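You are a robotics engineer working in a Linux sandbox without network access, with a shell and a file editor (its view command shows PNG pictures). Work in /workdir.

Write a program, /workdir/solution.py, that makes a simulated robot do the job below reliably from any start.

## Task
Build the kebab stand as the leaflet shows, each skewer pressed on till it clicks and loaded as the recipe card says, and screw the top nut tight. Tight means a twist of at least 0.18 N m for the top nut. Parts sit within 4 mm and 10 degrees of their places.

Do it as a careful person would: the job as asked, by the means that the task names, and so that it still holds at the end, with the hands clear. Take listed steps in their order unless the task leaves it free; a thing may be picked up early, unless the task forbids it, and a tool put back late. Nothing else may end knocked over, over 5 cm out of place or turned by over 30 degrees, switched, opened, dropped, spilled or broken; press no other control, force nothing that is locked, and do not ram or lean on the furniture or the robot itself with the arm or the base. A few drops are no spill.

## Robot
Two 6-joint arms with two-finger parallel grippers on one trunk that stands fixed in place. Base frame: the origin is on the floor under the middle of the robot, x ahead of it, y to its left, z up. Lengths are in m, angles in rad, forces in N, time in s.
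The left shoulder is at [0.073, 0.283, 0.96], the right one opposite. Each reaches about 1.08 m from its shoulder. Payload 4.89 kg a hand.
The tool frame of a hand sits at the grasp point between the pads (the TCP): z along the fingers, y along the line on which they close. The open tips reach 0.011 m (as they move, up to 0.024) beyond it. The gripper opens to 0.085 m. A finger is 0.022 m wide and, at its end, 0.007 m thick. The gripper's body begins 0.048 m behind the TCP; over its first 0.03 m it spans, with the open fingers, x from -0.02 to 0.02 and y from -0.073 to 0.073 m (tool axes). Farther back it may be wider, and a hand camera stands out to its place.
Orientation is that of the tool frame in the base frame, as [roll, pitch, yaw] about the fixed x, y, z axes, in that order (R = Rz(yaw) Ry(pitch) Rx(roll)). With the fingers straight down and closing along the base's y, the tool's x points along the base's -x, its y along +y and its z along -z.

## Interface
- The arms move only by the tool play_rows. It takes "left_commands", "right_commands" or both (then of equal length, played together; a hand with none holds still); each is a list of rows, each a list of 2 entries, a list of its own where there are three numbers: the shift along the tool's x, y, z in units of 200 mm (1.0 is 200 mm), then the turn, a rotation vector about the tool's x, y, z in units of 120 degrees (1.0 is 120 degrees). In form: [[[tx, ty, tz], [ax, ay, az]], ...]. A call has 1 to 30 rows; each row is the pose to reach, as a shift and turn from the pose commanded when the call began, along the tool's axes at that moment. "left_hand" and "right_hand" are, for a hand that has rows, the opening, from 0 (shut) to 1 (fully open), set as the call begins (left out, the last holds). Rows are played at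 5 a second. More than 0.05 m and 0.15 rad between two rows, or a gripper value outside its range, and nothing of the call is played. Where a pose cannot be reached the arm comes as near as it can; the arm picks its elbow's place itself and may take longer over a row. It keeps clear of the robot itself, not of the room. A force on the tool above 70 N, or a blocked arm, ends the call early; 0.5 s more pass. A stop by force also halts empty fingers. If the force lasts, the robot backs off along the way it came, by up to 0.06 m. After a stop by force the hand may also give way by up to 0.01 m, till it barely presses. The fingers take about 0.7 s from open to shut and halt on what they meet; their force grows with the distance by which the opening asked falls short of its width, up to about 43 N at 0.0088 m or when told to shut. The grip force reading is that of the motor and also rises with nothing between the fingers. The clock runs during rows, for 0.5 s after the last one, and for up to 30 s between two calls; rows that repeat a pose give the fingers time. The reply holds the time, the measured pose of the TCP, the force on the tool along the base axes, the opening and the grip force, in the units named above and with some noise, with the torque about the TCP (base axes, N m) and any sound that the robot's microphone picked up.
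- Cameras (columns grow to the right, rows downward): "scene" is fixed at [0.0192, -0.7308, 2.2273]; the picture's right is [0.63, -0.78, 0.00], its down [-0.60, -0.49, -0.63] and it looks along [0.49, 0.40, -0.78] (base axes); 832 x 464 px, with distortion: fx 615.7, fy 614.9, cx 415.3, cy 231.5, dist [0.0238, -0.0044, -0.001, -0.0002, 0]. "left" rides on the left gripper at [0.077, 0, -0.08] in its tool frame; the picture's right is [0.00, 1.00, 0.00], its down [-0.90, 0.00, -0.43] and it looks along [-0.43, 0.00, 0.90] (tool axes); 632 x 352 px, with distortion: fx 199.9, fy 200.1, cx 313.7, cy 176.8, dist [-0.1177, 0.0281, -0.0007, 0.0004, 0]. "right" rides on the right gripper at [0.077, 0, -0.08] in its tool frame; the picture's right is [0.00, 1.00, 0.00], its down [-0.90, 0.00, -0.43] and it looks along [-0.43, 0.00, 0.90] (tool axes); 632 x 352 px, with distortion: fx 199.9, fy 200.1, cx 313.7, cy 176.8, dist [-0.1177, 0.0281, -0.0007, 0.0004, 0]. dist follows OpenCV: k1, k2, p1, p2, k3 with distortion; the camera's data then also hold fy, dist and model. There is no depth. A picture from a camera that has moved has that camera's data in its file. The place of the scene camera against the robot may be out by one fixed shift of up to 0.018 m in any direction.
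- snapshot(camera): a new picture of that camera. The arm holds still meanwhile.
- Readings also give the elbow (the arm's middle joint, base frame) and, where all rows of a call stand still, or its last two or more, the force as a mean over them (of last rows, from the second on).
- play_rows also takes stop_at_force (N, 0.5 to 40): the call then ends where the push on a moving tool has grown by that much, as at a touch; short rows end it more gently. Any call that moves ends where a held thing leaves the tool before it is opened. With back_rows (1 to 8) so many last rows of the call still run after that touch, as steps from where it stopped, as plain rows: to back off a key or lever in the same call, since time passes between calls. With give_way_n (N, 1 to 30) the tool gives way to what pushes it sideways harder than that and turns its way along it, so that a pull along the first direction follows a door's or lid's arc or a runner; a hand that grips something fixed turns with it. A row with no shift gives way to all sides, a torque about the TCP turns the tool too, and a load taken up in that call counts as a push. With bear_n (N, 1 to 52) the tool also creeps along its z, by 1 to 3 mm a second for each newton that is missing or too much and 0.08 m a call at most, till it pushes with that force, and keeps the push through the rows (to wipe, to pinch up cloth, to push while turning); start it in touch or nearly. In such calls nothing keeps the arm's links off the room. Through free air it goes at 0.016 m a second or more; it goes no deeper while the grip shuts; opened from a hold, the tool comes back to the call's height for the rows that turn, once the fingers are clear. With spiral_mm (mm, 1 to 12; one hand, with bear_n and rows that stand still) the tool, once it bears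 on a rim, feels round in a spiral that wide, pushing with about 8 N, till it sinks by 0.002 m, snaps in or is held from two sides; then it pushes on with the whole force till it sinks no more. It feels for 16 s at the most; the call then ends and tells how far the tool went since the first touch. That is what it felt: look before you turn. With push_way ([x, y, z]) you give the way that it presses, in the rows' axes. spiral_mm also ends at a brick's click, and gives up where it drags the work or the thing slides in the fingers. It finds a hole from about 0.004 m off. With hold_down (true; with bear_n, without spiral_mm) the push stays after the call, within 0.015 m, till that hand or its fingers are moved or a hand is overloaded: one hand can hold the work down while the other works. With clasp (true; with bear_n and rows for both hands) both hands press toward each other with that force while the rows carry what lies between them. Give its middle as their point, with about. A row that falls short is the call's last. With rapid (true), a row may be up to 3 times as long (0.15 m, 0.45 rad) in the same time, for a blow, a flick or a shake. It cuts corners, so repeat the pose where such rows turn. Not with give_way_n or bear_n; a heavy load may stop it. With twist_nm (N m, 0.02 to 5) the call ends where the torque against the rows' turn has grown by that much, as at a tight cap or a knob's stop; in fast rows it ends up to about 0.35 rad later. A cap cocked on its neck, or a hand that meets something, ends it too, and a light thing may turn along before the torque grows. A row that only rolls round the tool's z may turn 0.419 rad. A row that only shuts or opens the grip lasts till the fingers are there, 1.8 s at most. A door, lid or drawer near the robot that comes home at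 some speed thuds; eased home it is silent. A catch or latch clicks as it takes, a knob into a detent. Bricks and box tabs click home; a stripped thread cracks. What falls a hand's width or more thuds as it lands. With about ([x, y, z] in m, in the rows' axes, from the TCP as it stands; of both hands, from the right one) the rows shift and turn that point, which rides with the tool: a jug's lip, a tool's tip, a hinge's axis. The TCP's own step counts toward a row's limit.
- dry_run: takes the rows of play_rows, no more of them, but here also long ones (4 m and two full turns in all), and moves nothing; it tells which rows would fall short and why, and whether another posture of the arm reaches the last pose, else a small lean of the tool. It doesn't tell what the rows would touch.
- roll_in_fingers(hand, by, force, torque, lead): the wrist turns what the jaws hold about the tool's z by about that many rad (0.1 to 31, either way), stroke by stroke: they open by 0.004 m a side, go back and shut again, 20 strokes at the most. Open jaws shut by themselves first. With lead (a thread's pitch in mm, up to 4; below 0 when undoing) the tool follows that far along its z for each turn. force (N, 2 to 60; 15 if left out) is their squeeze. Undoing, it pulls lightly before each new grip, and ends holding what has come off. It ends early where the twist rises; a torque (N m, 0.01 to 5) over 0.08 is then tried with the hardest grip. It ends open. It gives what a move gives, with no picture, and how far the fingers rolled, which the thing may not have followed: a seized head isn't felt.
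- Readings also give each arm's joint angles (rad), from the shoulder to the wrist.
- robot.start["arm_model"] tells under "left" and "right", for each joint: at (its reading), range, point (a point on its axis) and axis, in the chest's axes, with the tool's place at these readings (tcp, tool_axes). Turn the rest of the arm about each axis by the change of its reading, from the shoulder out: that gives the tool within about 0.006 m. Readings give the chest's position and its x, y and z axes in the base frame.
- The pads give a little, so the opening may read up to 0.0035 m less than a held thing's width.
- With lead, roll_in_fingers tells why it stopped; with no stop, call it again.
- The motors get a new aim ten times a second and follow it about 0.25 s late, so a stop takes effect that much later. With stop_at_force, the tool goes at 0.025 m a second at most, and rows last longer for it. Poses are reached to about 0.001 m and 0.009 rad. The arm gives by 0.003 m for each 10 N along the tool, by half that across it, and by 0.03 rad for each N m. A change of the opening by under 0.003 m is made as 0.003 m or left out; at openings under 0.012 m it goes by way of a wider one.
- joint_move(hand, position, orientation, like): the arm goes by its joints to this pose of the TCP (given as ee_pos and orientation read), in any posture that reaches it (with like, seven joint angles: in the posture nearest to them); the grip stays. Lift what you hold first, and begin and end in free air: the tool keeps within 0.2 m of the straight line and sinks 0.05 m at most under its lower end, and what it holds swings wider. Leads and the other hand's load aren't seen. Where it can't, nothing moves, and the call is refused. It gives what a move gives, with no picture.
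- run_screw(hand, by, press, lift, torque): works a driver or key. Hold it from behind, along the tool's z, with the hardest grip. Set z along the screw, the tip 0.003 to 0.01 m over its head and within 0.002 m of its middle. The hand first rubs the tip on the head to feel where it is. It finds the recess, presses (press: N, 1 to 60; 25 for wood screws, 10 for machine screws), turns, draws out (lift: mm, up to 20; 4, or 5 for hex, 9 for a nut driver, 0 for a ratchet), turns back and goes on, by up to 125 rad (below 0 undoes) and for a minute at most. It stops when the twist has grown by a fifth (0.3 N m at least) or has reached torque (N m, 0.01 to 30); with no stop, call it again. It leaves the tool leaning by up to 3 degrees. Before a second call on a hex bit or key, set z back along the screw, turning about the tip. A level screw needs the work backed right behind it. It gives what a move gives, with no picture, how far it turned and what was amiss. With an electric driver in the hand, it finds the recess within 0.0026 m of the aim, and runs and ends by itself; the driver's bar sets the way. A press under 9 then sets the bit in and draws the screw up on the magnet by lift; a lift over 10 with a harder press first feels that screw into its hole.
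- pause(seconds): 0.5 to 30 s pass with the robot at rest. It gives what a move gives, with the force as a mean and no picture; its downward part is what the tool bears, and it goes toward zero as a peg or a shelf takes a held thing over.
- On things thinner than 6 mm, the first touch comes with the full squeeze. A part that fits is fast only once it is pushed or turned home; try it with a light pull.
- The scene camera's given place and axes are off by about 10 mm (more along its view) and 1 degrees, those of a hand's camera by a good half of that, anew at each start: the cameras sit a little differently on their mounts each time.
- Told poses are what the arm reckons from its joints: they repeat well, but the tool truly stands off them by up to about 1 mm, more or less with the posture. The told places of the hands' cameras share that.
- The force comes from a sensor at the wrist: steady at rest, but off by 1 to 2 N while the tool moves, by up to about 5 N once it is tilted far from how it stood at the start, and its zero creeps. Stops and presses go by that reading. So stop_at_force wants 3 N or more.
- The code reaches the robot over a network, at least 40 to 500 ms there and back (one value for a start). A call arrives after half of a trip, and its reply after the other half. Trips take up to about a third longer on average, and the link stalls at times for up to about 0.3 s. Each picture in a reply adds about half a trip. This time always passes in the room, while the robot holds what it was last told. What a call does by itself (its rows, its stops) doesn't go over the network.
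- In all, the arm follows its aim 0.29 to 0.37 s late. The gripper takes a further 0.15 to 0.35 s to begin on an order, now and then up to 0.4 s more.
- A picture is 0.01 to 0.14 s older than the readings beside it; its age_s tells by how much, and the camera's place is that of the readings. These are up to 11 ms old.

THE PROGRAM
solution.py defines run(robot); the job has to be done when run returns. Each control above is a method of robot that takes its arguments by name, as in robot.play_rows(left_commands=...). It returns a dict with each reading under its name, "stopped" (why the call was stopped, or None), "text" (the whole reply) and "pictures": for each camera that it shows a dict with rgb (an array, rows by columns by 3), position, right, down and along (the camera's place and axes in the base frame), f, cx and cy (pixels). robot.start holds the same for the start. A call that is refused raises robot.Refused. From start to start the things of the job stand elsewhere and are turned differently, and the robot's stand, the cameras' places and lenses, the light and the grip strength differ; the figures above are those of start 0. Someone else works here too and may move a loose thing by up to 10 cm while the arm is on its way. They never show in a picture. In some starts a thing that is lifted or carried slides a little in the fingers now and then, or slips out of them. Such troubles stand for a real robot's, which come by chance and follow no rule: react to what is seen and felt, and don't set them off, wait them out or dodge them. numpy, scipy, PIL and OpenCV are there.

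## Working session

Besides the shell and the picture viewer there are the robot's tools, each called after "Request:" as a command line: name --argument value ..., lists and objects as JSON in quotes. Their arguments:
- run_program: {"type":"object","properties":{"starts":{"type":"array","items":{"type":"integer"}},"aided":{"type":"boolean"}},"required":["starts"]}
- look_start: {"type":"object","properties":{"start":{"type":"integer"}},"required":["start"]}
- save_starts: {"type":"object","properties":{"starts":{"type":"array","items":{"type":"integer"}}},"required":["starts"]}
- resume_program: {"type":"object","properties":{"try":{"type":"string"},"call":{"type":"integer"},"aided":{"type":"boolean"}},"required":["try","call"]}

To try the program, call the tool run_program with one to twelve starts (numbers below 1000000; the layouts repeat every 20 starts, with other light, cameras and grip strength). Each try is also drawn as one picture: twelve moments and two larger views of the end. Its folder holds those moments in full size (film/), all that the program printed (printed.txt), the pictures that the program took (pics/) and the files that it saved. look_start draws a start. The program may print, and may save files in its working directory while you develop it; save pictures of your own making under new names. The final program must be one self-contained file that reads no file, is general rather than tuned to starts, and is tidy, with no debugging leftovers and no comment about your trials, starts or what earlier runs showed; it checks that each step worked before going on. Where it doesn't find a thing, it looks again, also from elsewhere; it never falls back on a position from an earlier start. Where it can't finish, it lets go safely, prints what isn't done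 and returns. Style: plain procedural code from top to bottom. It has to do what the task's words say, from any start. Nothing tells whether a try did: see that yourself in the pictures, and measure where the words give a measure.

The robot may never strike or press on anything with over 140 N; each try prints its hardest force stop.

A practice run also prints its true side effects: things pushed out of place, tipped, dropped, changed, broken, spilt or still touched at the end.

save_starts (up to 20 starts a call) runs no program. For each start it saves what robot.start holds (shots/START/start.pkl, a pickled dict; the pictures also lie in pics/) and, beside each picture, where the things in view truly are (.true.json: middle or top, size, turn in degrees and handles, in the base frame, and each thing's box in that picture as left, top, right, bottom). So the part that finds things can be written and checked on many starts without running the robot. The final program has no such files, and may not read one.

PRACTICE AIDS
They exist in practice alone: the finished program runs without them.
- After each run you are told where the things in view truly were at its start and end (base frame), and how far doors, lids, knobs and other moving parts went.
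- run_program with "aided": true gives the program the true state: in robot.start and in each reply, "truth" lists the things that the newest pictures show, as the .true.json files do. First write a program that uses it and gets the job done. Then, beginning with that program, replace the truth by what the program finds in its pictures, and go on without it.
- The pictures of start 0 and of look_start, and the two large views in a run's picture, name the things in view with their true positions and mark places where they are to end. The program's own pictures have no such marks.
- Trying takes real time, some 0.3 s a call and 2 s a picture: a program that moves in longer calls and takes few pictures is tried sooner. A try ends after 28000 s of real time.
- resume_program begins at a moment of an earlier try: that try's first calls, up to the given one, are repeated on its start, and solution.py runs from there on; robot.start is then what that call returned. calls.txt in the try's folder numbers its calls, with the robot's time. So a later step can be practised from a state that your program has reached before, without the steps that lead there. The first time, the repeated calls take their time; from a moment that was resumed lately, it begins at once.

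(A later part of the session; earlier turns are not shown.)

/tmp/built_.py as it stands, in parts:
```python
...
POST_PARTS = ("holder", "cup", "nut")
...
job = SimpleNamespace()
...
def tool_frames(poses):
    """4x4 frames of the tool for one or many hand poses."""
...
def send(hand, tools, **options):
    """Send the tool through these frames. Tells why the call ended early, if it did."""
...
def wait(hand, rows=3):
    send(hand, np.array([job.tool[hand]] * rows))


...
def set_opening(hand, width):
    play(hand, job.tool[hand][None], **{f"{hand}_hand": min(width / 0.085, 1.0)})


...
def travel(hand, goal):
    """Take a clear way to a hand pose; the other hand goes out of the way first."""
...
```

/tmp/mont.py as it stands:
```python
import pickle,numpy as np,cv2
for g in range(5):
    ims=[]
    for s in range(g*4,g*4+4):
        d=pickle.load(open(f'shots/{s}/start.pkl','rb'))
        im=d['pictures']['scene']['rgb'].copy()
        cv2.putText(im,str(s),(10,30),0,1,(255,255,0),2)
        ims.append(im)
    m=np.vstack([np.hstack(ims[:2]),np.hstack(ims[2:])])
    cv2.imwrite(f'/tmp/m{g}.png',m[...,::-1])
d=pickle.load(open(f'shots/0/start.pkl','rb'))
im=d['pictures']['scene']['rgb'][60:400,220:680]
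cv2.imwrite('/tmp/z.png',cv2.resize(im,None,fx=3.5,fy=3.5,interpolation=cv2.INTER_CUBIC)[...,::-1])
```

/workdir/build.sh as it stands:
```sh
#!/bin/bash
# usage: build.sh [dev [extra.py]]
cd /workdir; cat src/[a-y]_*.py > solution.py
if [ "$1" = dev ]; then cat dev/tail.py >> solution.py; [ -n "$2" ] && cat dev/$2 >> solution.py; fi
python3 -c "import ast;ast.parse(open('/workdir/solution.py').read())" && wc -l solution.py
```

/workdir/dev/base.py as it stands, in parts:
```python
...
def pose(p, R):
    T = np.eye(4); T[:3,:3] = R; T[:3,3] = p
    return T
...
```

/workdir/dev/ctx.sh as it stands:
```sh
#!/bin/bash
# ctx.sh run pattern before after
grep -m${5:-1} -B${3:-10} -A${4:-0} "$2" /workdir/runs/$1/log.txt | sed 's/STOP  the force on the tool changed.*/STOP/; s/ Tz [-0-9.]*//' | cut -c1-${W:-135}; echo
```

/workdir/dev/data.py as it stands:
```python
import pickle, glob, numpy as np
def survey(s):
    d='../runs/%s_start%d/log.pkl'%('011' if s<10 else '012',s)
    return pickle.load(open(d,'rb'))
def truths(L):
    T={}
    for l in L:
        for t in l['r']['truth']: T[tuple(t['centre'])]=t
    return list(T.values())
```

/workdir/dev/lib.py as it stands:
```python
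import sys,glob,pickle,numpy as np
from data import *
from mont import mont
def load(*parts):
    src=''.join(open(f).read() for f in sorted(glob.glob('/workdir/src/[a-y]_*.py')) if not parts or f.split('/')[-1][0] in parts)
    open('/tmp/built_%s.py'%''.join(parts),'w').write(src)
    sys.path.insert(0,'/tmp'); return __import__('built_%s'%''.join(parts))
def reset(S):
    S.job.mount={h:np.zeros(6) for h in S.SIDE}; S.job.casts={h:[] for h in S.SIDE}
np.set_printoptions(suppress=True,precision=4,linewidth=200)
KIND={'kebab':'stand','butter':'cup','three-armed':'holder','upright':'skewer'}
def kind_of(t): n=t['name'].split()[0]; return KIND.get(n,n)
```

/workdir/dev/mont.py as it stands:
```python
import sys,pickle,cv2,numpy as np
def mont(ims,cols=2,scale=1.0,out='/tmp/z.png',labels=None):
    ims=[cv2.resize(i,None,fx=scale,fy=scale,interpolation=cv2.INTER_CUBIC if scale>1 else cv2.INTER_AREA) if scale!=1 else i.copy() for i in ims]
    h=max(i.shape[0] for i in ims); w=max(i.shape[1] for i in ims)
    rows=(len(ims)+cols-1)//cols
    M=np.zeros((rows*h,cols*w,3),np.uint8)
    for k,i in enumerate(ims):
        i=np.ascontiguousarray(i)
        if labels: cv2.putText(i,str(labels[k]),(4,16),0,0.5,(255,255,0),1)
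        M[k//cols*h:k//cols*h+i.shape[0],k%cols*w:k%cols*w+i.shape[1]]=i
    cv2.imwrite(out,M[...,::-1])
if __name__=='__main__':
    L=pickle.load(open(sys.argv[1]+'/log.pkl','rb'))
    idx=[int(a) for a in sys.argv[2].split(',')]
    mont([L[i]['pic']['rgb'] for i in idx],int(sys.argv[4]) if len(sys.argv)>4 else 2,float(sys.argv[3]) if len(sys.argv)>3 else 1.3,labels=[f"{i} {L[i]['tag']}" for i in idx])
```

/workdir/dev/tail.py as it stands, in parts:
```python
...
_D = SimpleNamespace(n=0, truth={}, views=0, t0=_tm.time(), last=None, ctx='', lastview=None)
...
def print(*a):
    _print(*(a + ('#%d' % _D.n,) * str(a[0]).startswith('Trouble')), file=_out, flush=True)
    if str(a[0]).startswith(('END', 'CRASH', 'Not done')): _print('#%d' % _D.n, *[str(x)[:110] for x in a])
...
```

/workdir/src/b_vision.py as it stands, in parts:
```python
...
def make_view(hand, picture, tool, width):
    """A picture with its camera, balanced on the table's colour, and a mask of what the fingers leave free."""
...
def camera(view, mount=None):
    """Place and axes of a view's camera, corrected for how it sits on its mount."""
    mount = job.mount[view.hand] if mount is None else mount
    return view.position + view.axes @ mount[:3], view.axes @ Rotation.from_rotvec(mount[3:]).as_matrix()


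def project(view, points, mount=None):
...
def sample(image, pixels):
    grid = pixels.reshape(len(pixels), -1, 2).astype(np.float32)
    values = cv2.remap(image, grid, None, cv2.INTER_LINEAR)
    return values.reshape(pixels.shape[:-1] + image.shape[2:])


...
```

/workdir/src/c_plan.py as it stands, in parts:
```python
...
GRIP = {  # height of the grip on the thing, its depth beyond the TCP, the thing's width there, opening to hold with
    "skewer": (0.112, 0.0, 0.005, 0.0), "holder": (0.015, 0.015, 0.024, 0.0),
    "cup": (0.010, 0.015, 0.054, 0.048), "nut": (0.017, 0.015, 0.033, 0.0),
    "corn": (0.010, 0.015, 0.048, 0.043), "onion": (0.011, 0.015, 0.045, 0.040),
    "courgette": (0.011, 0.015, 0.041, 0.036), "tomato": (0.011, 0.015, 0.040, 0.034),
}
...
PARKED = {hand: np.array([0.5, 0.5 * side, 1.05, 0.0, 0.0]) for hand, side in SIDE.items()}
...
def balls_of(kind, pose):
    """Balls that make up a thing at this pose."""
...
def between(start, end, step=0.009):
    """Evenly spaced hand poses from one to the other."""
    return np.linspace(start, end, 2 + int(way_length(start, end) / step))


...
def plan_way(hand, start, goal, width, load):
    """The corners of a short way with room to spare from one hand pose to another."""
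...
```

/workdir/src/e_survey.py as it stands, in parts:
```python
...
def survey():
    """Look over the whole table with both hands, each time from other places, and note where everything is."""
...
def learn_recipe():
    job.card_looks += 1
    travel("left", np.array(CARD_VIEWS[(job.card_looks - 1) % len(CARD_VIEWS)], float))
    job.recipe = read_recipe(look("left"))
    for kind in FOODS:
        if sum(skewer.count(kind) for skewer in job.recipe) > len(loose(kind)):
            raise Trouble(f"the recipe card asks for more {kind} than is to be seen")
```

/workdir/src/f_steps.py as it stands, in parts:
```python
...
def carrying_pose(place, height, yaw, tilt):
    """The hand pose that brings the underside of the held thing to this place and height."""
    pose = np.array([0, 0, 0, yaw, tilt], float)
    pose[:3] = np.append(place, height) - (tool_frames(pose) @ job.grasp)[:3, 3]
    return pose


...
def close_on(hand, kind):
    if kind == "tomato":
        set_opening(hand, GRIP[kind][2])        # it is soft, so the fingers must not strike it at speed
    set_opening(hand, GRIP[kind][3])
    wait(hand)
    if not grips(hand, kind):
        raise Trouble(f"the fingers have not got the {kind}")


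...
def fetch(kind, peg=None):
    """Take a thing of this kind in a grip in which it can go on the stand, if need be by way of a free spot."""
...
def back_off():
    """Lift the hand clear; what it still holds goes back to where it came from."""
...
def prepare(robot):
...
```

View /tmp/z.png

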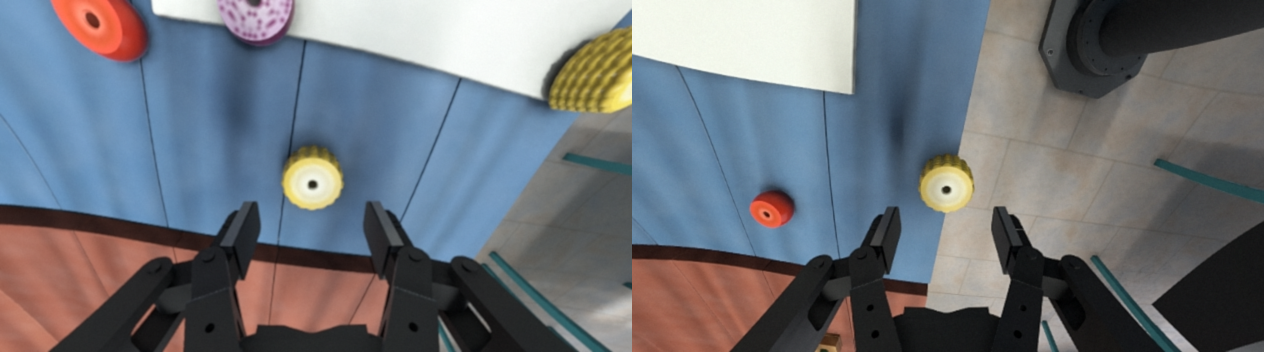

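```bash
cd /workdir; python3 - <<'E'
p='src/f_steps.py'; s=open(p).read()
s=s.replace('''    if kind == "tomato":
        set_opening(hand, GRIP[kind][2])        # it is soft, so the fingers must not strike it at speed
''','')
open(p,'w').write(s)
E
dev/ctx.sh 034_start1013 "^Trouble: the skewer slipped" 8 0 1 | cut -c1-150; echo; dev/ctx.sh 034_start1003 "^Trouble: the nut slipped" 5 0 1 | cut -c1-150; grep -o "nut\[[^]]*\]" runs/034_start1003/log.txt | tr '\n' ' '; dev/ctx.sh 034_start1003 "^Trouble: the nut does not" 3 0 1 | cut -c1-150; ls runs/034_start1013/film runs/034_start1003/film | tr '\n' ' '; cd dev; python3 - <<'E'
import pickle,numpy as np,glob
from mont import mont
ims=[];lab=[]
for r,ns in (('1013',(110,114)),('1003',(460,464,468,474))):
    have=sorted(int(f[-7:-3]) for f in glob.glob('../runs/034_start%s/v*.pk'%r))
    for n in ns:
        n=min(have,key=lambda h:abs(h-n)); d=pickle.load(open('../runs/034_start%s/v%04d.pk'%(r,n),'rb')); ims.append(d['pic']['rgb']); lab.append('%s %d'%(r,n))
mont(ims,2,1.0,labels=lab)
E
```

```text
  #93 measure skewer q0.96 moved [ 0.3 -0.3  0. ] 0.0 err [  -1.1 -100.3   -0. ] tilt 0
  #95 t230 r stop=4 [ 0.7546 -0.4853  0.8574] F [0.7, 0.7, 0.1] w 0.0188 0.1  
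  #97 t233 r hand=0.0 [ 0.7549 -0.4836  0.8563] F [0.8, 0.2, 0.2] w 0.0048 36.5  
  #98 t234 r  [ 0.7549 -0.4836  0.8563] F [0.7, 0.1, 0.2] w 0.0048 36.8  
  #99 measure skewer q0.95 moved [-0.3  0.3  0. ] 0.0 err [  -1.4 -100.    -0. ] tilt 0
  #101 held skewer in take: err [ -1.6 -99.8  40.2] tilt 0
  #103 t249 r  [ 0.8518 -0.1227  0.9927] F [0.1, 0.3, -0.6] w 0.0 32.1 STOP  the held thing left the tool; the com thud
  #104 t250 r  [ 0.8518 -0.1225  0.9926] F [0.6, 0.5, -0.9] w 0.0 32.5  
Trouble: the skewer slipped out of the right hand. #104


  #448 t1009 r hand=0.0 [ 0.6224 -0.5911  0.7722] F [0.4, -0.1, 1.5] w 0.0337 36.0  
  #449 t1010 r  [ 0.6224 -0.5911  0.7722] F [0.6, -0.1, 1.5] w 0.0337 35.3  
  #450 measure nut q0.85 moved [-1.  -0.2  0. ] 0.2 no truth
  #452 t1014 r  [ 0.6323 -0.5494  0.8417] F [-0.1, -0.3, 0.7] w 0.0 28.8 STOP  the held thing left the tool; the com 
  #453 t1016 r  [ 0.6324 -0.5492  0.8416] F [0.3, -0.2, 0.6] w 0.0 28.7  
Trouble: the nut slipped out of the right hand. #453

nut[ 0.623 -0.591] nut[ 0.607 -0.69 ] nut[ 0.608 -0.688] nut[ 0.607 -0.69 ] nut[ 0.608 -0.689]   #766 t1795 r stop=4 [ 0.7232 -0.1695  0.9449] F [0.2, -0.2, 1.3] w 0.0337 36.4 STOP
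  #769 t1801 r stop=4 [ 0.7248 -0.1661  0.9451] F [0.6, -0.4, 0.7] w 0.0337 35.6 STOP
  #774 t1810 r stop=4 [ 0.7281 -0.1699  0.9452] F [-0.2, 0.1, 0.9] w 0.0337 35.5 STOP
Trouble: the nut does not go on. #775

runs/034_start1003/film: 00_0s.png 01_57s.png 02_129s.png 03_207s.png 04_325s.png 05_508s.png 06_709s.png 07_925s.png 08_1143s.png 09_1408s.png 10_1747s.png 11_1942s.png  runs/034_start1013/film: 00_0s.png 01_42s.png 02_84s.png 03_129s.png 04_190s.png 05_279s.png 06_391s.png 07_546s.png 08_759s.png 09_895s.png 10_1047s.png 11_1135s.png 
```

View /tmp/z.png

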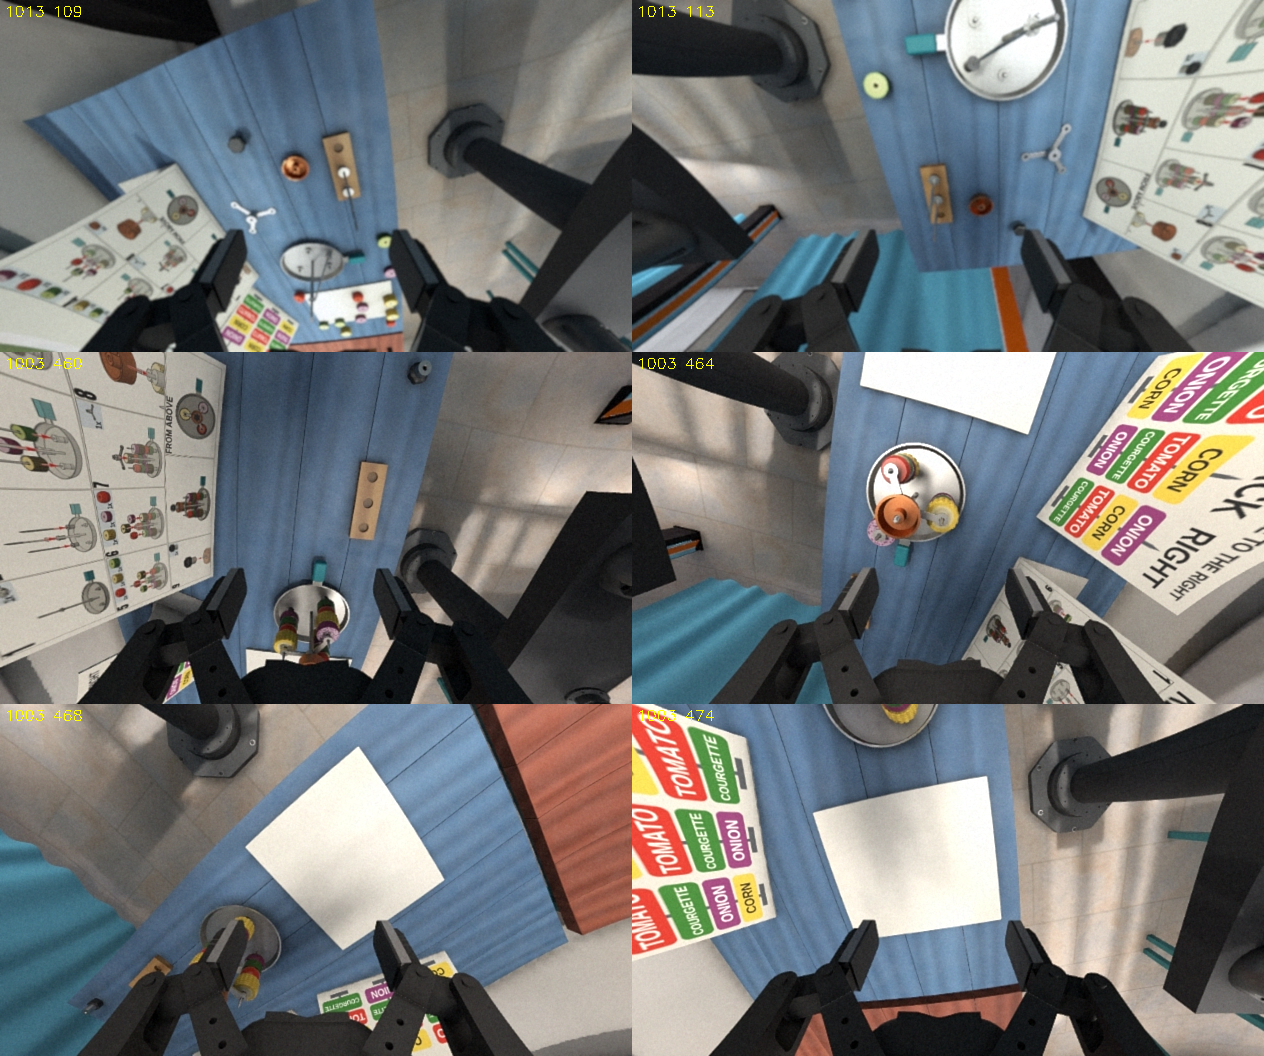

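```bash
cd /workdir/dev; cat > zoom.py <<'E'
import pickle,numpy as np,glob,sys,cv2
from lib import *
S=load()
def zoom(run,lo,hi,pt,half,count=4,px=300):
    out=[]
    for f in sorted(glob.glob('../runs/%s/v*.pk'%run)):
        n=int(f[-7:-3])
        if not lo<=n<=hi: continue
        d=pickle.load(open(f,'rb')); vars(S.job).update(d['job']); v=S.make_view(d['hand'],d['pic'],d['tool'],d['width'])
        p=S.project(v,np.array(pt,float)[None,None]); o=S.camera(v)[0]-pt; dist=np.linalg.norm(o)
        if not S.sample(v.mask,p)[0,0]: continue
        r=int(200*half/dist)+2; c=p[0,0]; im=cv2.getRectSubPix(d['pic']['rgb'],(2*r,2*r),(float(c[0]),float(c[1])))
        out.append((dist,n,cv2.resize(im,(px,px),interpolation=cv2.INTER_CUBIC)))
    out.sort(key=lambda o:o[0]); return out[:count]
if __name__=='__main__':
    ims=[]
    for a in sys.argv[1:]:
        run,lo,hi,x,y,z,half=a.split(',')
        ims+=zoom(run,int(lo),int(hi),[float(x),float(y),float(z)],float(half))
    mont([i[2] for i in ims],4,1.0,labels=[i[1] for i in ims])
E
python3 zoom.py 034_start1013,105,150,0.872,-0.185,0.76,0.12 034_start1003,455,720,0.607,-0.69,0.755,0.04 034_start1003,440,451,0.623,-0.591,0.755,0.04
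```

```text
(no output)
```

View /tmp/z.png

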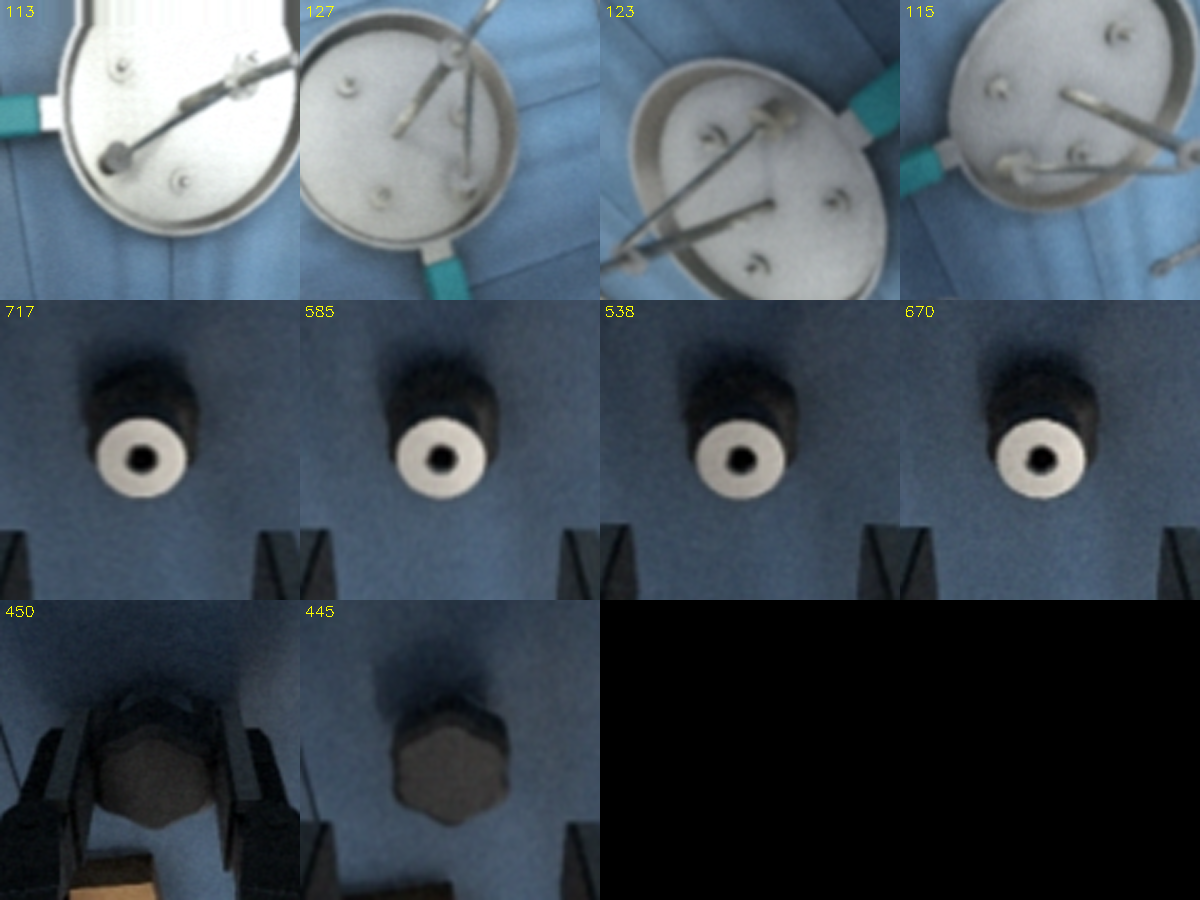

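```bash
cd /workdir; cat > dev/drop.py <<'E'
_rng = np.random.default_rng()
def _drop(kind, peg=None, share=None):
    thing = fetch(kind, peg); plan = thing.plan; hand = plan.hand
    goal = carrying_pose(plan.goal.place, plan.goal.hover, plan.yaw, plan.tilt)
    way = [job.pose[hand]] + list(plan_way(hand, job.pose[hand], goal, job.width[hand], balls_of(kind, job.grasp)))
    poses = np.concatenate([between(a, b, 0.025)[1:] for a, b in zip(way, way[1:])])
    k = min(int(len(poses) * (_rng.uniform(0.15, 0.95) if share is None else share)), len(poses) - 2)
    for c in range(0, k, 25): play(hand, tool_frames(poses[c:min(k, c + 25)]))
    job.held = None; job.things.remove(thing)
    nxt = poses[k:k + 4]
    ok = np.abs(np.diff(np.vstack([job.pose[hand], nxt])[:, 3:], axis=0)).max() < 0.14
    send(hand, tool_frames(nxt if ok else job.pose[hand][None]), **{hand + '_hand': (GRIP[kind][2] + 0.008) / 0.085})
    print('DROP', kind, '#%d' % _D.n, job.pose[hand], ok); wait(hand, 8); back_off()
E
cat dev/drop.py > dev/x2.py; cat >> dev/x2.py <<'E'
_play = play
def play(hand, tools, **o):
    steps = np.linalg.inv(np.concatenate([job.tool[hand][None], tools[:-1]])) @ tools
    if Rotation.from_matrix(steps[:, :3, :3]).magnitude().max() > 0.145:
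        for t in tools:
            mid = job.tool[hand].copy(); d = np.linalg.inv(mid) @ t; h = np.eye(4); h[:3, 3] = d[:3, 3] / 2; h[:3, :3] = Rotation.from_rotvec(Rotation.from_matrix(d[:3, :3]).as_rotvec() / 2).as_matrix()
            _play(hand, np.array([mid @ h, t]), **o)
        return False
    return _play(hand, tools, **o)
def _run(robot):
    prepare(robot); travel('right', PARKED['right']); survey(); learn_recipe()
    for kinds in (['skewer', 'nut', 'corn', 'onion'], ['skewer', 'tomato', 'courgette', 'corn'], ['skewer', 'cup', 'holder', 'onion', 'tomato']):
        for i, kind in enumerate(kinds):
            try: _drop(kind, None if kind in POST_PARTS else int(_rng.integers(3)))
            except Trouble as e:
                print('Trouble', e)
                try: back_off()
                except Trouble: pass
        try: survey()
        except Trouble as e: print('Trouble', e)
def _verdict(robot): return ''
E
./build.sh dev x2.py
```

```text
1639 solution.py
```

Request:
run_program --starts '[1038,1001,1022,1009,1027,1015]' --aided true

```text
start 1038: the program ran to its end; ended at 198 s after 87 calls; force stops 0; side effects: kebab corn2 is still touched; picture: runs/035_start1038/film.png
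truly, at the start (base frame, m): kebab stand middle [0.84, -0.15, 0.826], turned -90.0 degrees; corn wheel middle [0.988, -0.046, 0.753], turned -152.0 degrees; onion round middle [0.696, -0.075, 0.748], turned 165.0 degrees; courgette round middle [1.013, -0.177, 0.749], turned 110.0 degrees; tomato chunk middle [0.908, 0.071, 0.759], turned 137.0 degrees; courgette round middle [1.02, 0.296, 0.749], turned 9.0 degrees; tomato chunk middle [1.019, 0.044, 0.751], turned -6.0 degrees; corn wheel middle [0.728, 0.162, 0.761], turned -43.0 degrees; onion round middle [0.711, 0.36, 0.748], turned 102.0 degrees; onion round middle [0.794, 0.333, 0.748], turned -126.0 degrees; courgette round middle [0.887, 0.344, 0.749], turned -16.0 degrees; tomato chunk middle [0.839, 0.086, 0.759], turned 138.0 degrees; corn wheel middle [0.685, 0.25, 0.76], turned 20.0 degrees; three-armed holder middle [0.951, -0.382, 0.749], turned -114.0 degrees; butter cup middle [0.832, -0.437, 0.751], turned -28.0 degrees; upright skewer middle [0.701, -0.346, 0.811], turned -94.0 degrees
truly, at the end (base frame, m): kebab stand middle [0.84, -0.15, 0.826], turned -90.0 degrees; corn wheel middle [0.988, -0.046, 0.753], turned -152.0 degrees; onion round middle [0.696, -0.075, 0.748], turned 165.0 degrees; courgette round middle [1.013, -0.177, 0.749], turned 110.0 degrees; tomato chunk middle [0.908, 0.071, 0.759], turned 137.0 degrees; courgette round middle [1.02, 0.296, 0.749], turned 9.0 degrees; tomato chunk middle [1.019, 0.044, 0.751], turned -6.0 degrees; corn wheel middle [0.792, 0.029, 0.898], turned -43.0 degrees; onion round middle [0.711, 0.36, 0.748], turned 102.0 degrees; onion round middle [0.794, 0.333, 0.748], turned -126.0 degrees; courgette round middle [0.887, 0.344,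 0.749], turned -16.0 degrees; tomato chunk middle [0.839, 0.086, 0.759], turned 138.0 degrees; corn wheel middle [0.685, 0.25, 0.76], turned 20.0 degrees; three-armed holder middle [0.951, -0.382, 0.749], turned -114.0 degrees; butter cup middle [0.832, -0.437, 0.751], turned -28.0 degrees; upright skewer middle [0.701, -0.346, 0.811], turned -94.0 degrees
#87 CRASH ValueError('The truth value of an array with more than one element is ambiguous. Use a.any() or a.all()')
#87 END real 221

start 1001: the program ran to its end; ended at 222 s after 101 calls; force stops 0; side effects: kebab onion3 is still touched; picture: runs/035_start1001/film.png
truly, at the start (base frame, m): kebab stand middle [0.755, -0.115, 0.826], turned -172.0 degrees; corn wheel middle [0.747, 0.297, 0.761], turned -99.0 degrees; onion round middle [0.623, 0.232, 0.753], turned -8.0 degrees; courgette round middle [0.889, 0.092, 0.757], turned -70.0 degrees; tomato chunk middle [0.936, 0.002, 0.751], turned 157.0 degrees; courgette round middle [0.843, 0.028, 0.749], turned 2.0 degrees; tomato chunk middle [0.824, 0.168, 0.759], turned -46.0 degrees; corn wheel middle [0.702, 0.046, 0.753], turned 116.0 degrees; onion round middle [0.699, 0.182, 0.756], turned -74.0 degrees; onion round middle [0.812, 0.442, 0.748], turned 171.0 degrees; courgette round middle [0.89, 0.402, 0.749], turned 162.0 degrees; tomato chunk middle [0.817, 0.25, 0.759], turned -14.0 degrees; corn wheel middle [0.693, 0.423, 0.753], turned 75.0 degrees; three-armed holder middle [0.871, -0.362, 0.749], turned -10.0 degrees; butter cup middle [0.721, -0.58, 0.751], turned -60.0 degrees; upright skewer middle [0.707, -0.293, 0.811], turned -107.0 degrees
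truly, at the end (base frame, m): kebab stand middle [0.755, -0.115, 0.826], turned -172.0 degrees; corn wheel middle [0.747, 0.297, 0.761], turned -99.0 degrees; onion round middle [0.623, 0.232, 0.753], turned -8.0 degrees; courgette round middle [0.889, 0.092, 0.757], turned -70.0 degrees; tomato chunk middle [0.936, 0.002, 0.751], turned 157.0 degrees; courgette round middle [0.843, 0.028, 0.749], turned 2.0 degrees; tomato chunk middle [0.824, 0.168, 0.759], turned -46.0 degrees; corn wheel middle [0.746, -0.157, 0.757], turned 127.0 degrees; onion round middle [0.699, 0.182, 0.756], turned -74.0 degrees; onion round middle [0.752, 0.03, 0.883], turned 171.0 degrees; courgette round middle [0.89, 0.402, 0.749], turned 162.0 degrees; tomato chunk middle [0.817, 0.25, 0.759], turned -14.0 degrees; corn wheel middle [0.693, 0.423, 0.753], turned 75.0 degrees; three-armed holder middle [0.871, -0.362, 0.749], turned -10.0 degrees; butter cup middle [0.721, -0.58, 0.751], turned -60.0 degrees; upright skewer middle [0.707, -0.293, 0.811], turned -107.0 degrees
#101 CRASH ValueError('The truth value of an array with more than one element is ambiguous. Use a.any() or a.all()')
#101 END real 247

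start 1022: the program ran to its end; ended at 245 s after 101 calls; force stops 0; side effects: kebab onion2 is still touched; picture: runs/035_start1022/film.png
truly, at the start (base frame, m): kebab stand middle [0.84, -0.1, 0.826], turned -90.0 degrees; corn wheel middle [0.693, 0.105, 0.759], turned -54.0 degrees; onion round middle [0.875, 0.067, 0.756], turned 4.0 degrees; courgette round middle [0.696, 0.204, 0.754], turned 94.0 degrees; tomato chunk middle [0.995, -0.167, 0.751], turned -85.0 degrees; courgette round middle [1.009, 0.269, 0.757], turned -76.0 degrees; tomato chunk middle [0.991, -0.106, 0.751], turned 170.0 degrees; corn wheel middle [0.703, -0.008, 0.753], turned 171.0 degrees; onion round middle [0.779, 0.145, 0.756], turned -167.0 degrees; onion round middle [0.996, 0.174, 0.756], turned 142.0 degrees; courgette round middle [0.86, 0.409, 0.749], turned 163.0 degrees; tomato chunk middle [0.897, 0.284, 0.759], turned -13.0 degrees; corn wheel middle [0.728, 0.327, 0.761], turned 60.0 degrees; three-armed holder middle [0.915, -0.38, 0.749], turned 66.0 degrees; butter cup middle [0.825, -0.583, 0.751], turned 87.0 degrees; upright skewer middle [0.698, -0.289, 0.811], turned -80.0 degrees
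truly, at the end (base frame, m): kebab stand middle [0.874, -0.149, 0.826], turned -90.0 degrees; corn wheel middle [0.693, 0.105, 0.759], turned -54.0 degrees; onion round middle [0.875, 0.067, 0.756], turned 4.0 degrees; courgette round middle [0.696, 0.204, 0.754], turned 94.0 degrees; tomato chunk middle [0.995, -0.167, 0.751], turned -85.0 degrees; courgette round middle [1.009, 0.269, 0.757], turned -76.0 degrees; tomato chunk middle [0.991, -0.106, 0.751], turned 170.0 degrees; corn wheel middle [0.884, -0.063, 0.757], turned -28.0 degrees; onion round middle [0.787, 0.102, 0.834], turned -166.0 degrees; onion round middle [0.996, 0.174, 0.756], turned 142.0 degrees; courgette round middle [0.86, 0.409, 0.749], turned 163.0 degrees; tomato chunk middle [0.896, 0.284, 0.759], turned -13.0 degrees; corn wheel middle [0.728, 0.327, 0.761], turned 60.0 degrees; three-armed holder middle [0.914, -0.38, 0.749], turned 66.0 degrees; butter cup middle [0.825, -0.583, 0.751], turned 87.0 degrees; upright skewer middle [0.698, -0.289, 0.811], turned -80.0 degrees
#101 CRASH ValueError('The truth value of an array with more than one element is ambiguous. Use a.any() or a.all()')
#101 END real 272

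start 1009: the program ran to its end; ended at 224 s after 102 calls; force stops 0; side effects: kebab onion1 is still touched; picture: runs/035_start1009/film.png
truly, at the start (base frame, m): kebab stand middle [0.74, -0.15, 0.826], turned -90.0 degrees; corn wheel middle [0.595, -0.183, 0.753], turned 10.0 degrees; onion round middle [0.888, -0.102, 0.748], turned -93.0 degrees; courgette round middle [0.874, 0.075, 0.757], turned 136.0 degrees; tomato chunk middle [0.823, 0.351, 0.751], turned 126.0 degrees; courgette round middle [0.788, 0.193, 0.757], turned 83.0 degrees; tomato chunk middle [0.609, -0.024, 0.751], turned -65.0 degrees; corn wheel middle [0.579, 0.219, 0.758], turned -6.0 degrees; onion round middle [0.696, 0.363, 0.748], turned -169.0 degrees; onion round middle [0.916, 0.34, 0.748], turned 104.0 degrees; courgette round middle [0.621, 0.108, 0.757], turned -98.0 degrees; tomato chunk middle [0.888, -0.019, 0.751], turned -45.0 degrees; corn wheel middle [0.585, 0.297, 0.759], turned 104.0 degrees; three-armed holder middle [0.59, -0.571, 0.749], turned 158.0 degrees; butter cup middle [0.738, -0.433, 0.751], turned -161.0 degrees; upright skewer middle [0.605, -0.345, 0.811], turned -96.0 degrees
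truly, at the end (base frame, m): kebab stand middle [0.74, -0.15, 0.826], turned -90.0 degrees; corn wheel middle [0.704, -0.131, 0.757], turned 46.0 degrees; onion round middle [0.864, -0.158, 0.844], turned -93.0 degrees; courgette round middle [0.874, 0.075, 0.757], turned 136.0 degrees; tomato chunk middle [0.823, 0.351, 0.751], turned 126.0 degrees; courgette round middle [0.788, 0.193, 0.757], turned 83.0 degrees; tomato chunk middle [0.609, -0.024, 0.751], turned -65.0 degrees; corn wheel middle [0.579, 0.219, 0.758], turned -6.0 degrees; onion round middle [0.696, 0.363, 0.748], turned -169.0 degrees; onion round middle [0.916, 0.34, 0.748], turned 104.0 degrees; courgette round middle [0.621, 0.108, 0.757], turned -98.0 degrees; tomato chunk middle [0.888, -0.019, 0.751], turned -45.0 degrees; corn wheel middle [0.585, 0.297, 0.759], turned 104.0 degrees; upright skewer middle [0.679, -0.104, 0.81], turned -84.0 degrees; kebab leaflet middle [1.077, -0.341, 0.873], turned -98.0 degrees; recipe card middle [1.057, 0.115, 0.847], turned -86.0 degrees
#102 CRASH ValueError('The truth value of an array with more than one element is ambiguous. Use a.any() or a.all()')
#102 END real 256

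start 1027: the program ran to its end; ended at 450 s after 174 calls; force stops 0; side effects: kebab courgette2 is still touched; picture: runs/035_start1027/film.png
truly, at the start (base frame, m): kebab stand middle [0.735, -0.204, 0.826], turned -88.0 degrees; corn wheel middle [0.941, -0.12, 0.753], turned 162.0 degrees; onion round middle [0.789, 0.212, 0.756], turned -102.0 degrees; courgette round middle [0.9, 0.289, 0.749], turned -171.0 degrees; tomato chunk middle [0.884, 0.009, 0.759], turned 5.0 degrees; courgette round middle [0.778, 0.112, 0.757], turned 51.0 degrees; tomato chunk middle [0.96, 0.089, 0.751], turned -96.0 degrees; corn wheel middle [0.589, -0.06, 0.753], turned -87.0 degrees; onion round middle [0.906, 0.203, 0.753], turned -167.0 degrees; onion round middle [0.663, 0.22, 0.756], turned 64.0 degrees; courgette round middle [0.579, 0.114, 0.754], turned 50.0 degrees; tomato chunk middle [0.684, 0.328, 0.751], turned 99.0 degrees; corn wheel middle [0.668, 0.108, 0.761], turned 48.0 degrees; three-armed holder middle [0.764, -0.421, 0.749], turned 8.0 degrees; butter cup middle [0.675, -0.562, 0.751], turned -141.0 degrees; upright skewer middle [0.652, -0.37, 0.811], turned -86.0 degrees
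truly, at the end (base frame, m): kebab stand middle [0.735, -0.204, 0.826], turned -88.0 degrees; corn wheel middle [0.941, -0.12, 0.753], turned 162.0 degrees; onion round middle [0.789, 0.212, 0.756], turned -102.0 degrees; courgette round middle [0.9, 0.289, 0.749], turned -171.0 degrees; tomato chunk middle [0.826, -0.096, 0.751], turned 88.0 degrees; courgette round middle [0.716, -0.075, 0.911], turned 51.0 degrees; tomato chunk middle [0.96, 0.089, 0.751], turned -96.0 degrees; corn wheel middle [0.659, -0.094, 0.767], turned -112.0 degrees; onion round middle [0.906, 0.203, 0.753], turned -167.0 degrees; onion round middle [0.629, 0.173, 0.756], turned 63.0 degrees; courgette round middle [0.579, 0.114, 0.754], turned 50.0 degrees; tomato chunk middle [0.684, 0.328, 0.751], turned 99.0 degrees; corn wheel middle [0.668, 0.108, 0.761], turned 48.0 degrees; three-armed holder middle [0.764, -0.421, 0.749], turned 8.0 degrees; butter cup middle [0.675, -0.562, 0.751], turned -141.0 degrees; upright skewer middle [0.652, -0.37, 0.811], turned -86.0 degrees
#174 CRASH ValueError('The truth value of an array with more than one element is ambiguous. Use a.any() or a.all()')
#174 END real 464

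start 1015: the program ran to its end; ended at 383 s after 164 calls; force stops 0; side effects: kebab tomato1 is still touched; picture: runs/035_start1015/film.png
truly, at the start (base frame, m): kebab stand middle [0.891, -0.166, 0.826], turned 171.0 degrees; corn wheel middle [0.705, 0.331, 0.753], turned 130.0 degrees; onion round middle [0.81, -0.009, 0.748], turned -54.0 degrees; courgette round middle [0.949, 0.06, 0.757], turned -48.0 degrees; tomato chunk middle [0.878, 0.349, 0.751], turned 91.0 degrees; courgette round middle [0.89, -0.013, 0.749], turned 97.0 degrees; tomato chunk middle [0.685, 0.251, 0.757], turned 15.0 degrees; corn wheel middle [0.705, -0.078, 0.753], turned -41.0 degrees; onion round middle [0.715, 0.016, 0.753], turned -50.0 degrees; onion round middle [0.793, 0.34, 0.748], turned 76.0 degrees; courgette round middle [1.041, 0.265, 0.749], turned -96.0 degrees; tomato chunk middle [1.055, 0.342, 0.751], turned 151.0 degrees; corn wheel middle [0.868, 0.279, 0.761], turned 85.0 degrees; three-armed holder middle [0.864, -0.397, 0.749], turned 116.0 degrees; butter cup middle [0.836, -0.52, 0.751], turned 46.0 degrees; upright skewer middle [0.714, -0.308, 0.811], turned -95.0 degrees
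truly, at the end (base frame, m): kebab stand middle [0.891, -0.166, 0.826], turned 171.0 degrees; corn wheel middle [0.705, 0.331, 0.753], turned 130.0 degrees; onion round middle [0.741, -0.078, 0.748], turned -56.0 degrees; courgette round middle [0.949, 0.06, 0.757], turned -48.0 degrees; tomato chunk middle [0.879, -0.089, 0.897], turned 91.0 degrees; courgette round middle [0.89, -0.013, 0.749], turned 97.0 degrees; tomato chunk middle [0.685, 0.251, 0.757], turned 15.0 degrees; corn wheel middle [0.728, -0.136, 0.764], turned -104.0 degrees; onion round middle [0.715, 0.016, 0.753], turned -50.0 degrees; onion round middle [0.793, 0.34, 0.748], turned 76.0 degrees; courgette round middle [1.041, 0.265, 0.749], turned -96.0 degrees; tomato chunk middle [1.055, 0.342, 0.751], turned 151.0 degrees; corn wheel middle [0.868, 0.279, 0.761], turned 85.0 degrees; three-armed holder middle [0.864, -0.397, 0.749], turned 116.0 degrees; butter cup middle [0.836, -0.52, 0.751], turned 46.0 degrees; upright skewer middle [0.714, -0.307, 0.811], turned -95.0 degrees
#164 CRASH ValueError('The truth value of an array with more than one element is ambiguous. Use a.any() or a.all()')
#164 END real 395
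```

```bash
cd /workdir; ls; ls src dev; cat build.sh; wc -l src/*; cat src/a_head.py
```

```text
build.sh
dev
pics
runs
shots
solution.py
src
src_020
start0
dev:
base.py
c1.py
c2.py
c3.py
c4.py
cam.py
card.py
carry.py
ctx.sh
d1.py
d2.py
d3.py
d4.py
d5.py
d6.py
data.py
drop.py
e1.py
e2.py
e3.py
e4.py
e5.py
e6.py
e7.py
e8.py
g1.py
g2.py
g3.py
g4.py
gx.py
helpers.py
lib.py
light.py
mock.py
mont.py
n1.py
p1.py
p2.py
p3.py
shp.py
stress.py
tail.py
tops.py
tops2.py
v1.py
v2.py
v3.py
v4.py
v5.py
v6.py
vv.py
x1.py
x2.py
zoom.py

src:
a_head.py
b_vision.py
c_plan.py
d_move.py
e_survey.py
f_steps.py
#!/bin/bash
# usage: build.sh [dev [extra.py]]
cd /workdir; cat src/[a-y]_*.py > solution.py
if [ "$1" = dev ]; then cat dev/tail.py >> solution.py; [ -n "$2" ] && cat dev/$2 >> solution.py; fi
python3 -c "import ast;ast.parse(open('/workdir/solution.py').read())" && wc -l solution.py
  113 src/a_head.py
  496 src/b_vision.py
  303 src/c_plan.py
  120 src/d_move.py
   97 src/e_survey.py
  380 src/f_steps.py
 1509 total
"""Build the kebab stand: skewers, four layers of food, holder, butter cup and top nut.

Only the hand cameras are used. A hand's pose is [x, y, z, yaw, tilt]: the tool points straight down at
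tilt 0, and leans about its closing axis otherwise. A thing's pose is the 4x4 frame of the middle of its
underside. Lengths are in m, angles in rad.
"""
import heapq
import itertools
from types import SimpleNamespace

import cv2
import numpy as np
from scipy import ndimage
from scipy.optimize import least_squares, linear_sum_assignment
from scipy.spatial.distance import cdist
from scipy.spatial.transform import Rotation

# ---------------------------------------------------------------- the workplace and the parts

SIDE = {"right": -1, "left": 1}
TABLE, BOARD = 0.740, 0.748                 # heights of the table top and the cutting board
BOARD_HALF = (0.15, 0.13)                   # half the board's length and width
RACK_FLOOR = 0.745                          # where a skewer's foot stands in the rack
TABLE_COLOUR = np.array([0.298, 0.386, 0.5])
WORK_AREA = (0.50, 1.24, -0.80, 0.70)       # x from, x to, y from, y to
SIGN_LEAN, SIGN_HEIGHT = 0.5, 0.27          # leaflet and recipe card: set-back per height, and height

FOODS = ("corn", "onion", "courgette", "tomato")
SIZE = {  # radius, height
    "corn": (0.024, 0.026), "onion": (0.0225, 0.017), "courgette": (0.0205, 0.019), "tomato": (0.020, 0.022),
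    "skewer": (0.011, 0.132), "holder": (0.012, 0.018), "cup": (0.027, 0.022), "nut": (0.017, 0.028),
    "stand": (0.091, 0.172), "rack": (0.075, 0.015), "board": (0.195, 0.008),
}
USUAL_LEAN = 0.3                            # of a piece that lies across the board's edge
HOLE_SHADE = 0.0006                         # how far under a piece's top its hole looks darkest
PEG_RADIUS = 0.052
PEG_ANGLES = np.radians([210, 90, -30])     # LEFT, BACK and RIGHT on the card, counted from the handle
PEG_TOP, PEG_SEAT, FOOT_HEIGHT = 0.760, 0.750, 0.018
COLLAR_TOP, POST_TOP = 0.860, 0.912
POST_PARTS = ("holder", "cup", "nut")
THREAD_PITCH = 0.001
ATTEMPTS = 8                                # for each step of the job

UP = np.array([0.0, 0.0, 1.0])
NO_BALLS = np.zeros((0, 4))                 # bodies are modelled as balls: x, y, z, radius
job = SimpleNamespace()


class Trouble(Exception):
    """A step did not work out; it may be tried again."""


# ---------------------------------------------------------------- geometry

def wrap(angle, period=2 * np.pi):
    return (angle + period / 2) % period - period / 2


def heading(angle):
    angle = np.asarray(angle, float)
    return np.stack([np.cos(angle), np.sin(angle), np.zeros_like(angle)], -1)


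def frame(position, yaw=0.0):
    result = np.eye(4)
    result[:3, :3] = Rotation.from_rotvec(UP * yaw).as_matrix()
    result[:3, 3] = position
    return result


def yaw_of(pose):
    return np.arctan2(pose[1, 0], pose[0, 0])


def lean_of(pose):
    return np.arccos(np.clip(pose[2, 2], -1, 1))


def apply(pose, points):
    return np.asarray(points) @ pose[:3, :3].T + pose[:3, 3]


def tool_frames(poses):
    """4x4 frames of the tool for one or many hand poses."""
    poses = np.asarray(poses, float)
    ahead, tilt = heading(poses[..., 3]), poses[..., 4, None]
    result = np.zeros(poses.shape[:-1] + (4, 4))
    result[..., :3, 0] = -np.cos(tilt) * ahead - np.sin(tilt) * UP
    result[..., :3, 1] = heading(poses[..., 3] + np.pi / 2)
    result[..., :3, 2] = np.sin(tilt) * ahead - np.cos(tilt) * UP
    result[..., :3, 3] = poses[..., :3]
    result[..., 3, 3] = 1
    return result


def finger_reach(width):
    return 0.024 - 0.013 * ((width - 0.012) / 0.073) ** 2


def gripper_boxes(width):
    """Low and high corners of boxes round the half of the hand on the tool's +y side."""
    tip, pad = finger_reach(width), width / 2
    boxes = np.array([
        [-0.011, pad, tip - 0.012, 0.011, pad + 0.009, tip],
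        [-0.011, pad, -0.020, 0.011, pad + 0.014, tip - 0.012],
        [-0.020, max(pad - 0.012, 0.006), -0.048, 0.020, pad + 0.032, -0.017],
        [-0.020, -0.01, -0.100, 0.020, 0.073, -0.048],
        [-0.038, -0.01, -0.140, 0.038, 0.040, -0.080],
        [-0.056, -0.01, -0.122, -0.030, 0.018, -0.078],
        [0.057, -0.01, -0.120, 0.099, 0.018, -0.078],
        [0.030, -0.01, -0.130, 0.072, 0.018, -0.098]])
    return boxes[:, :3], boxes[:, 3:]
```

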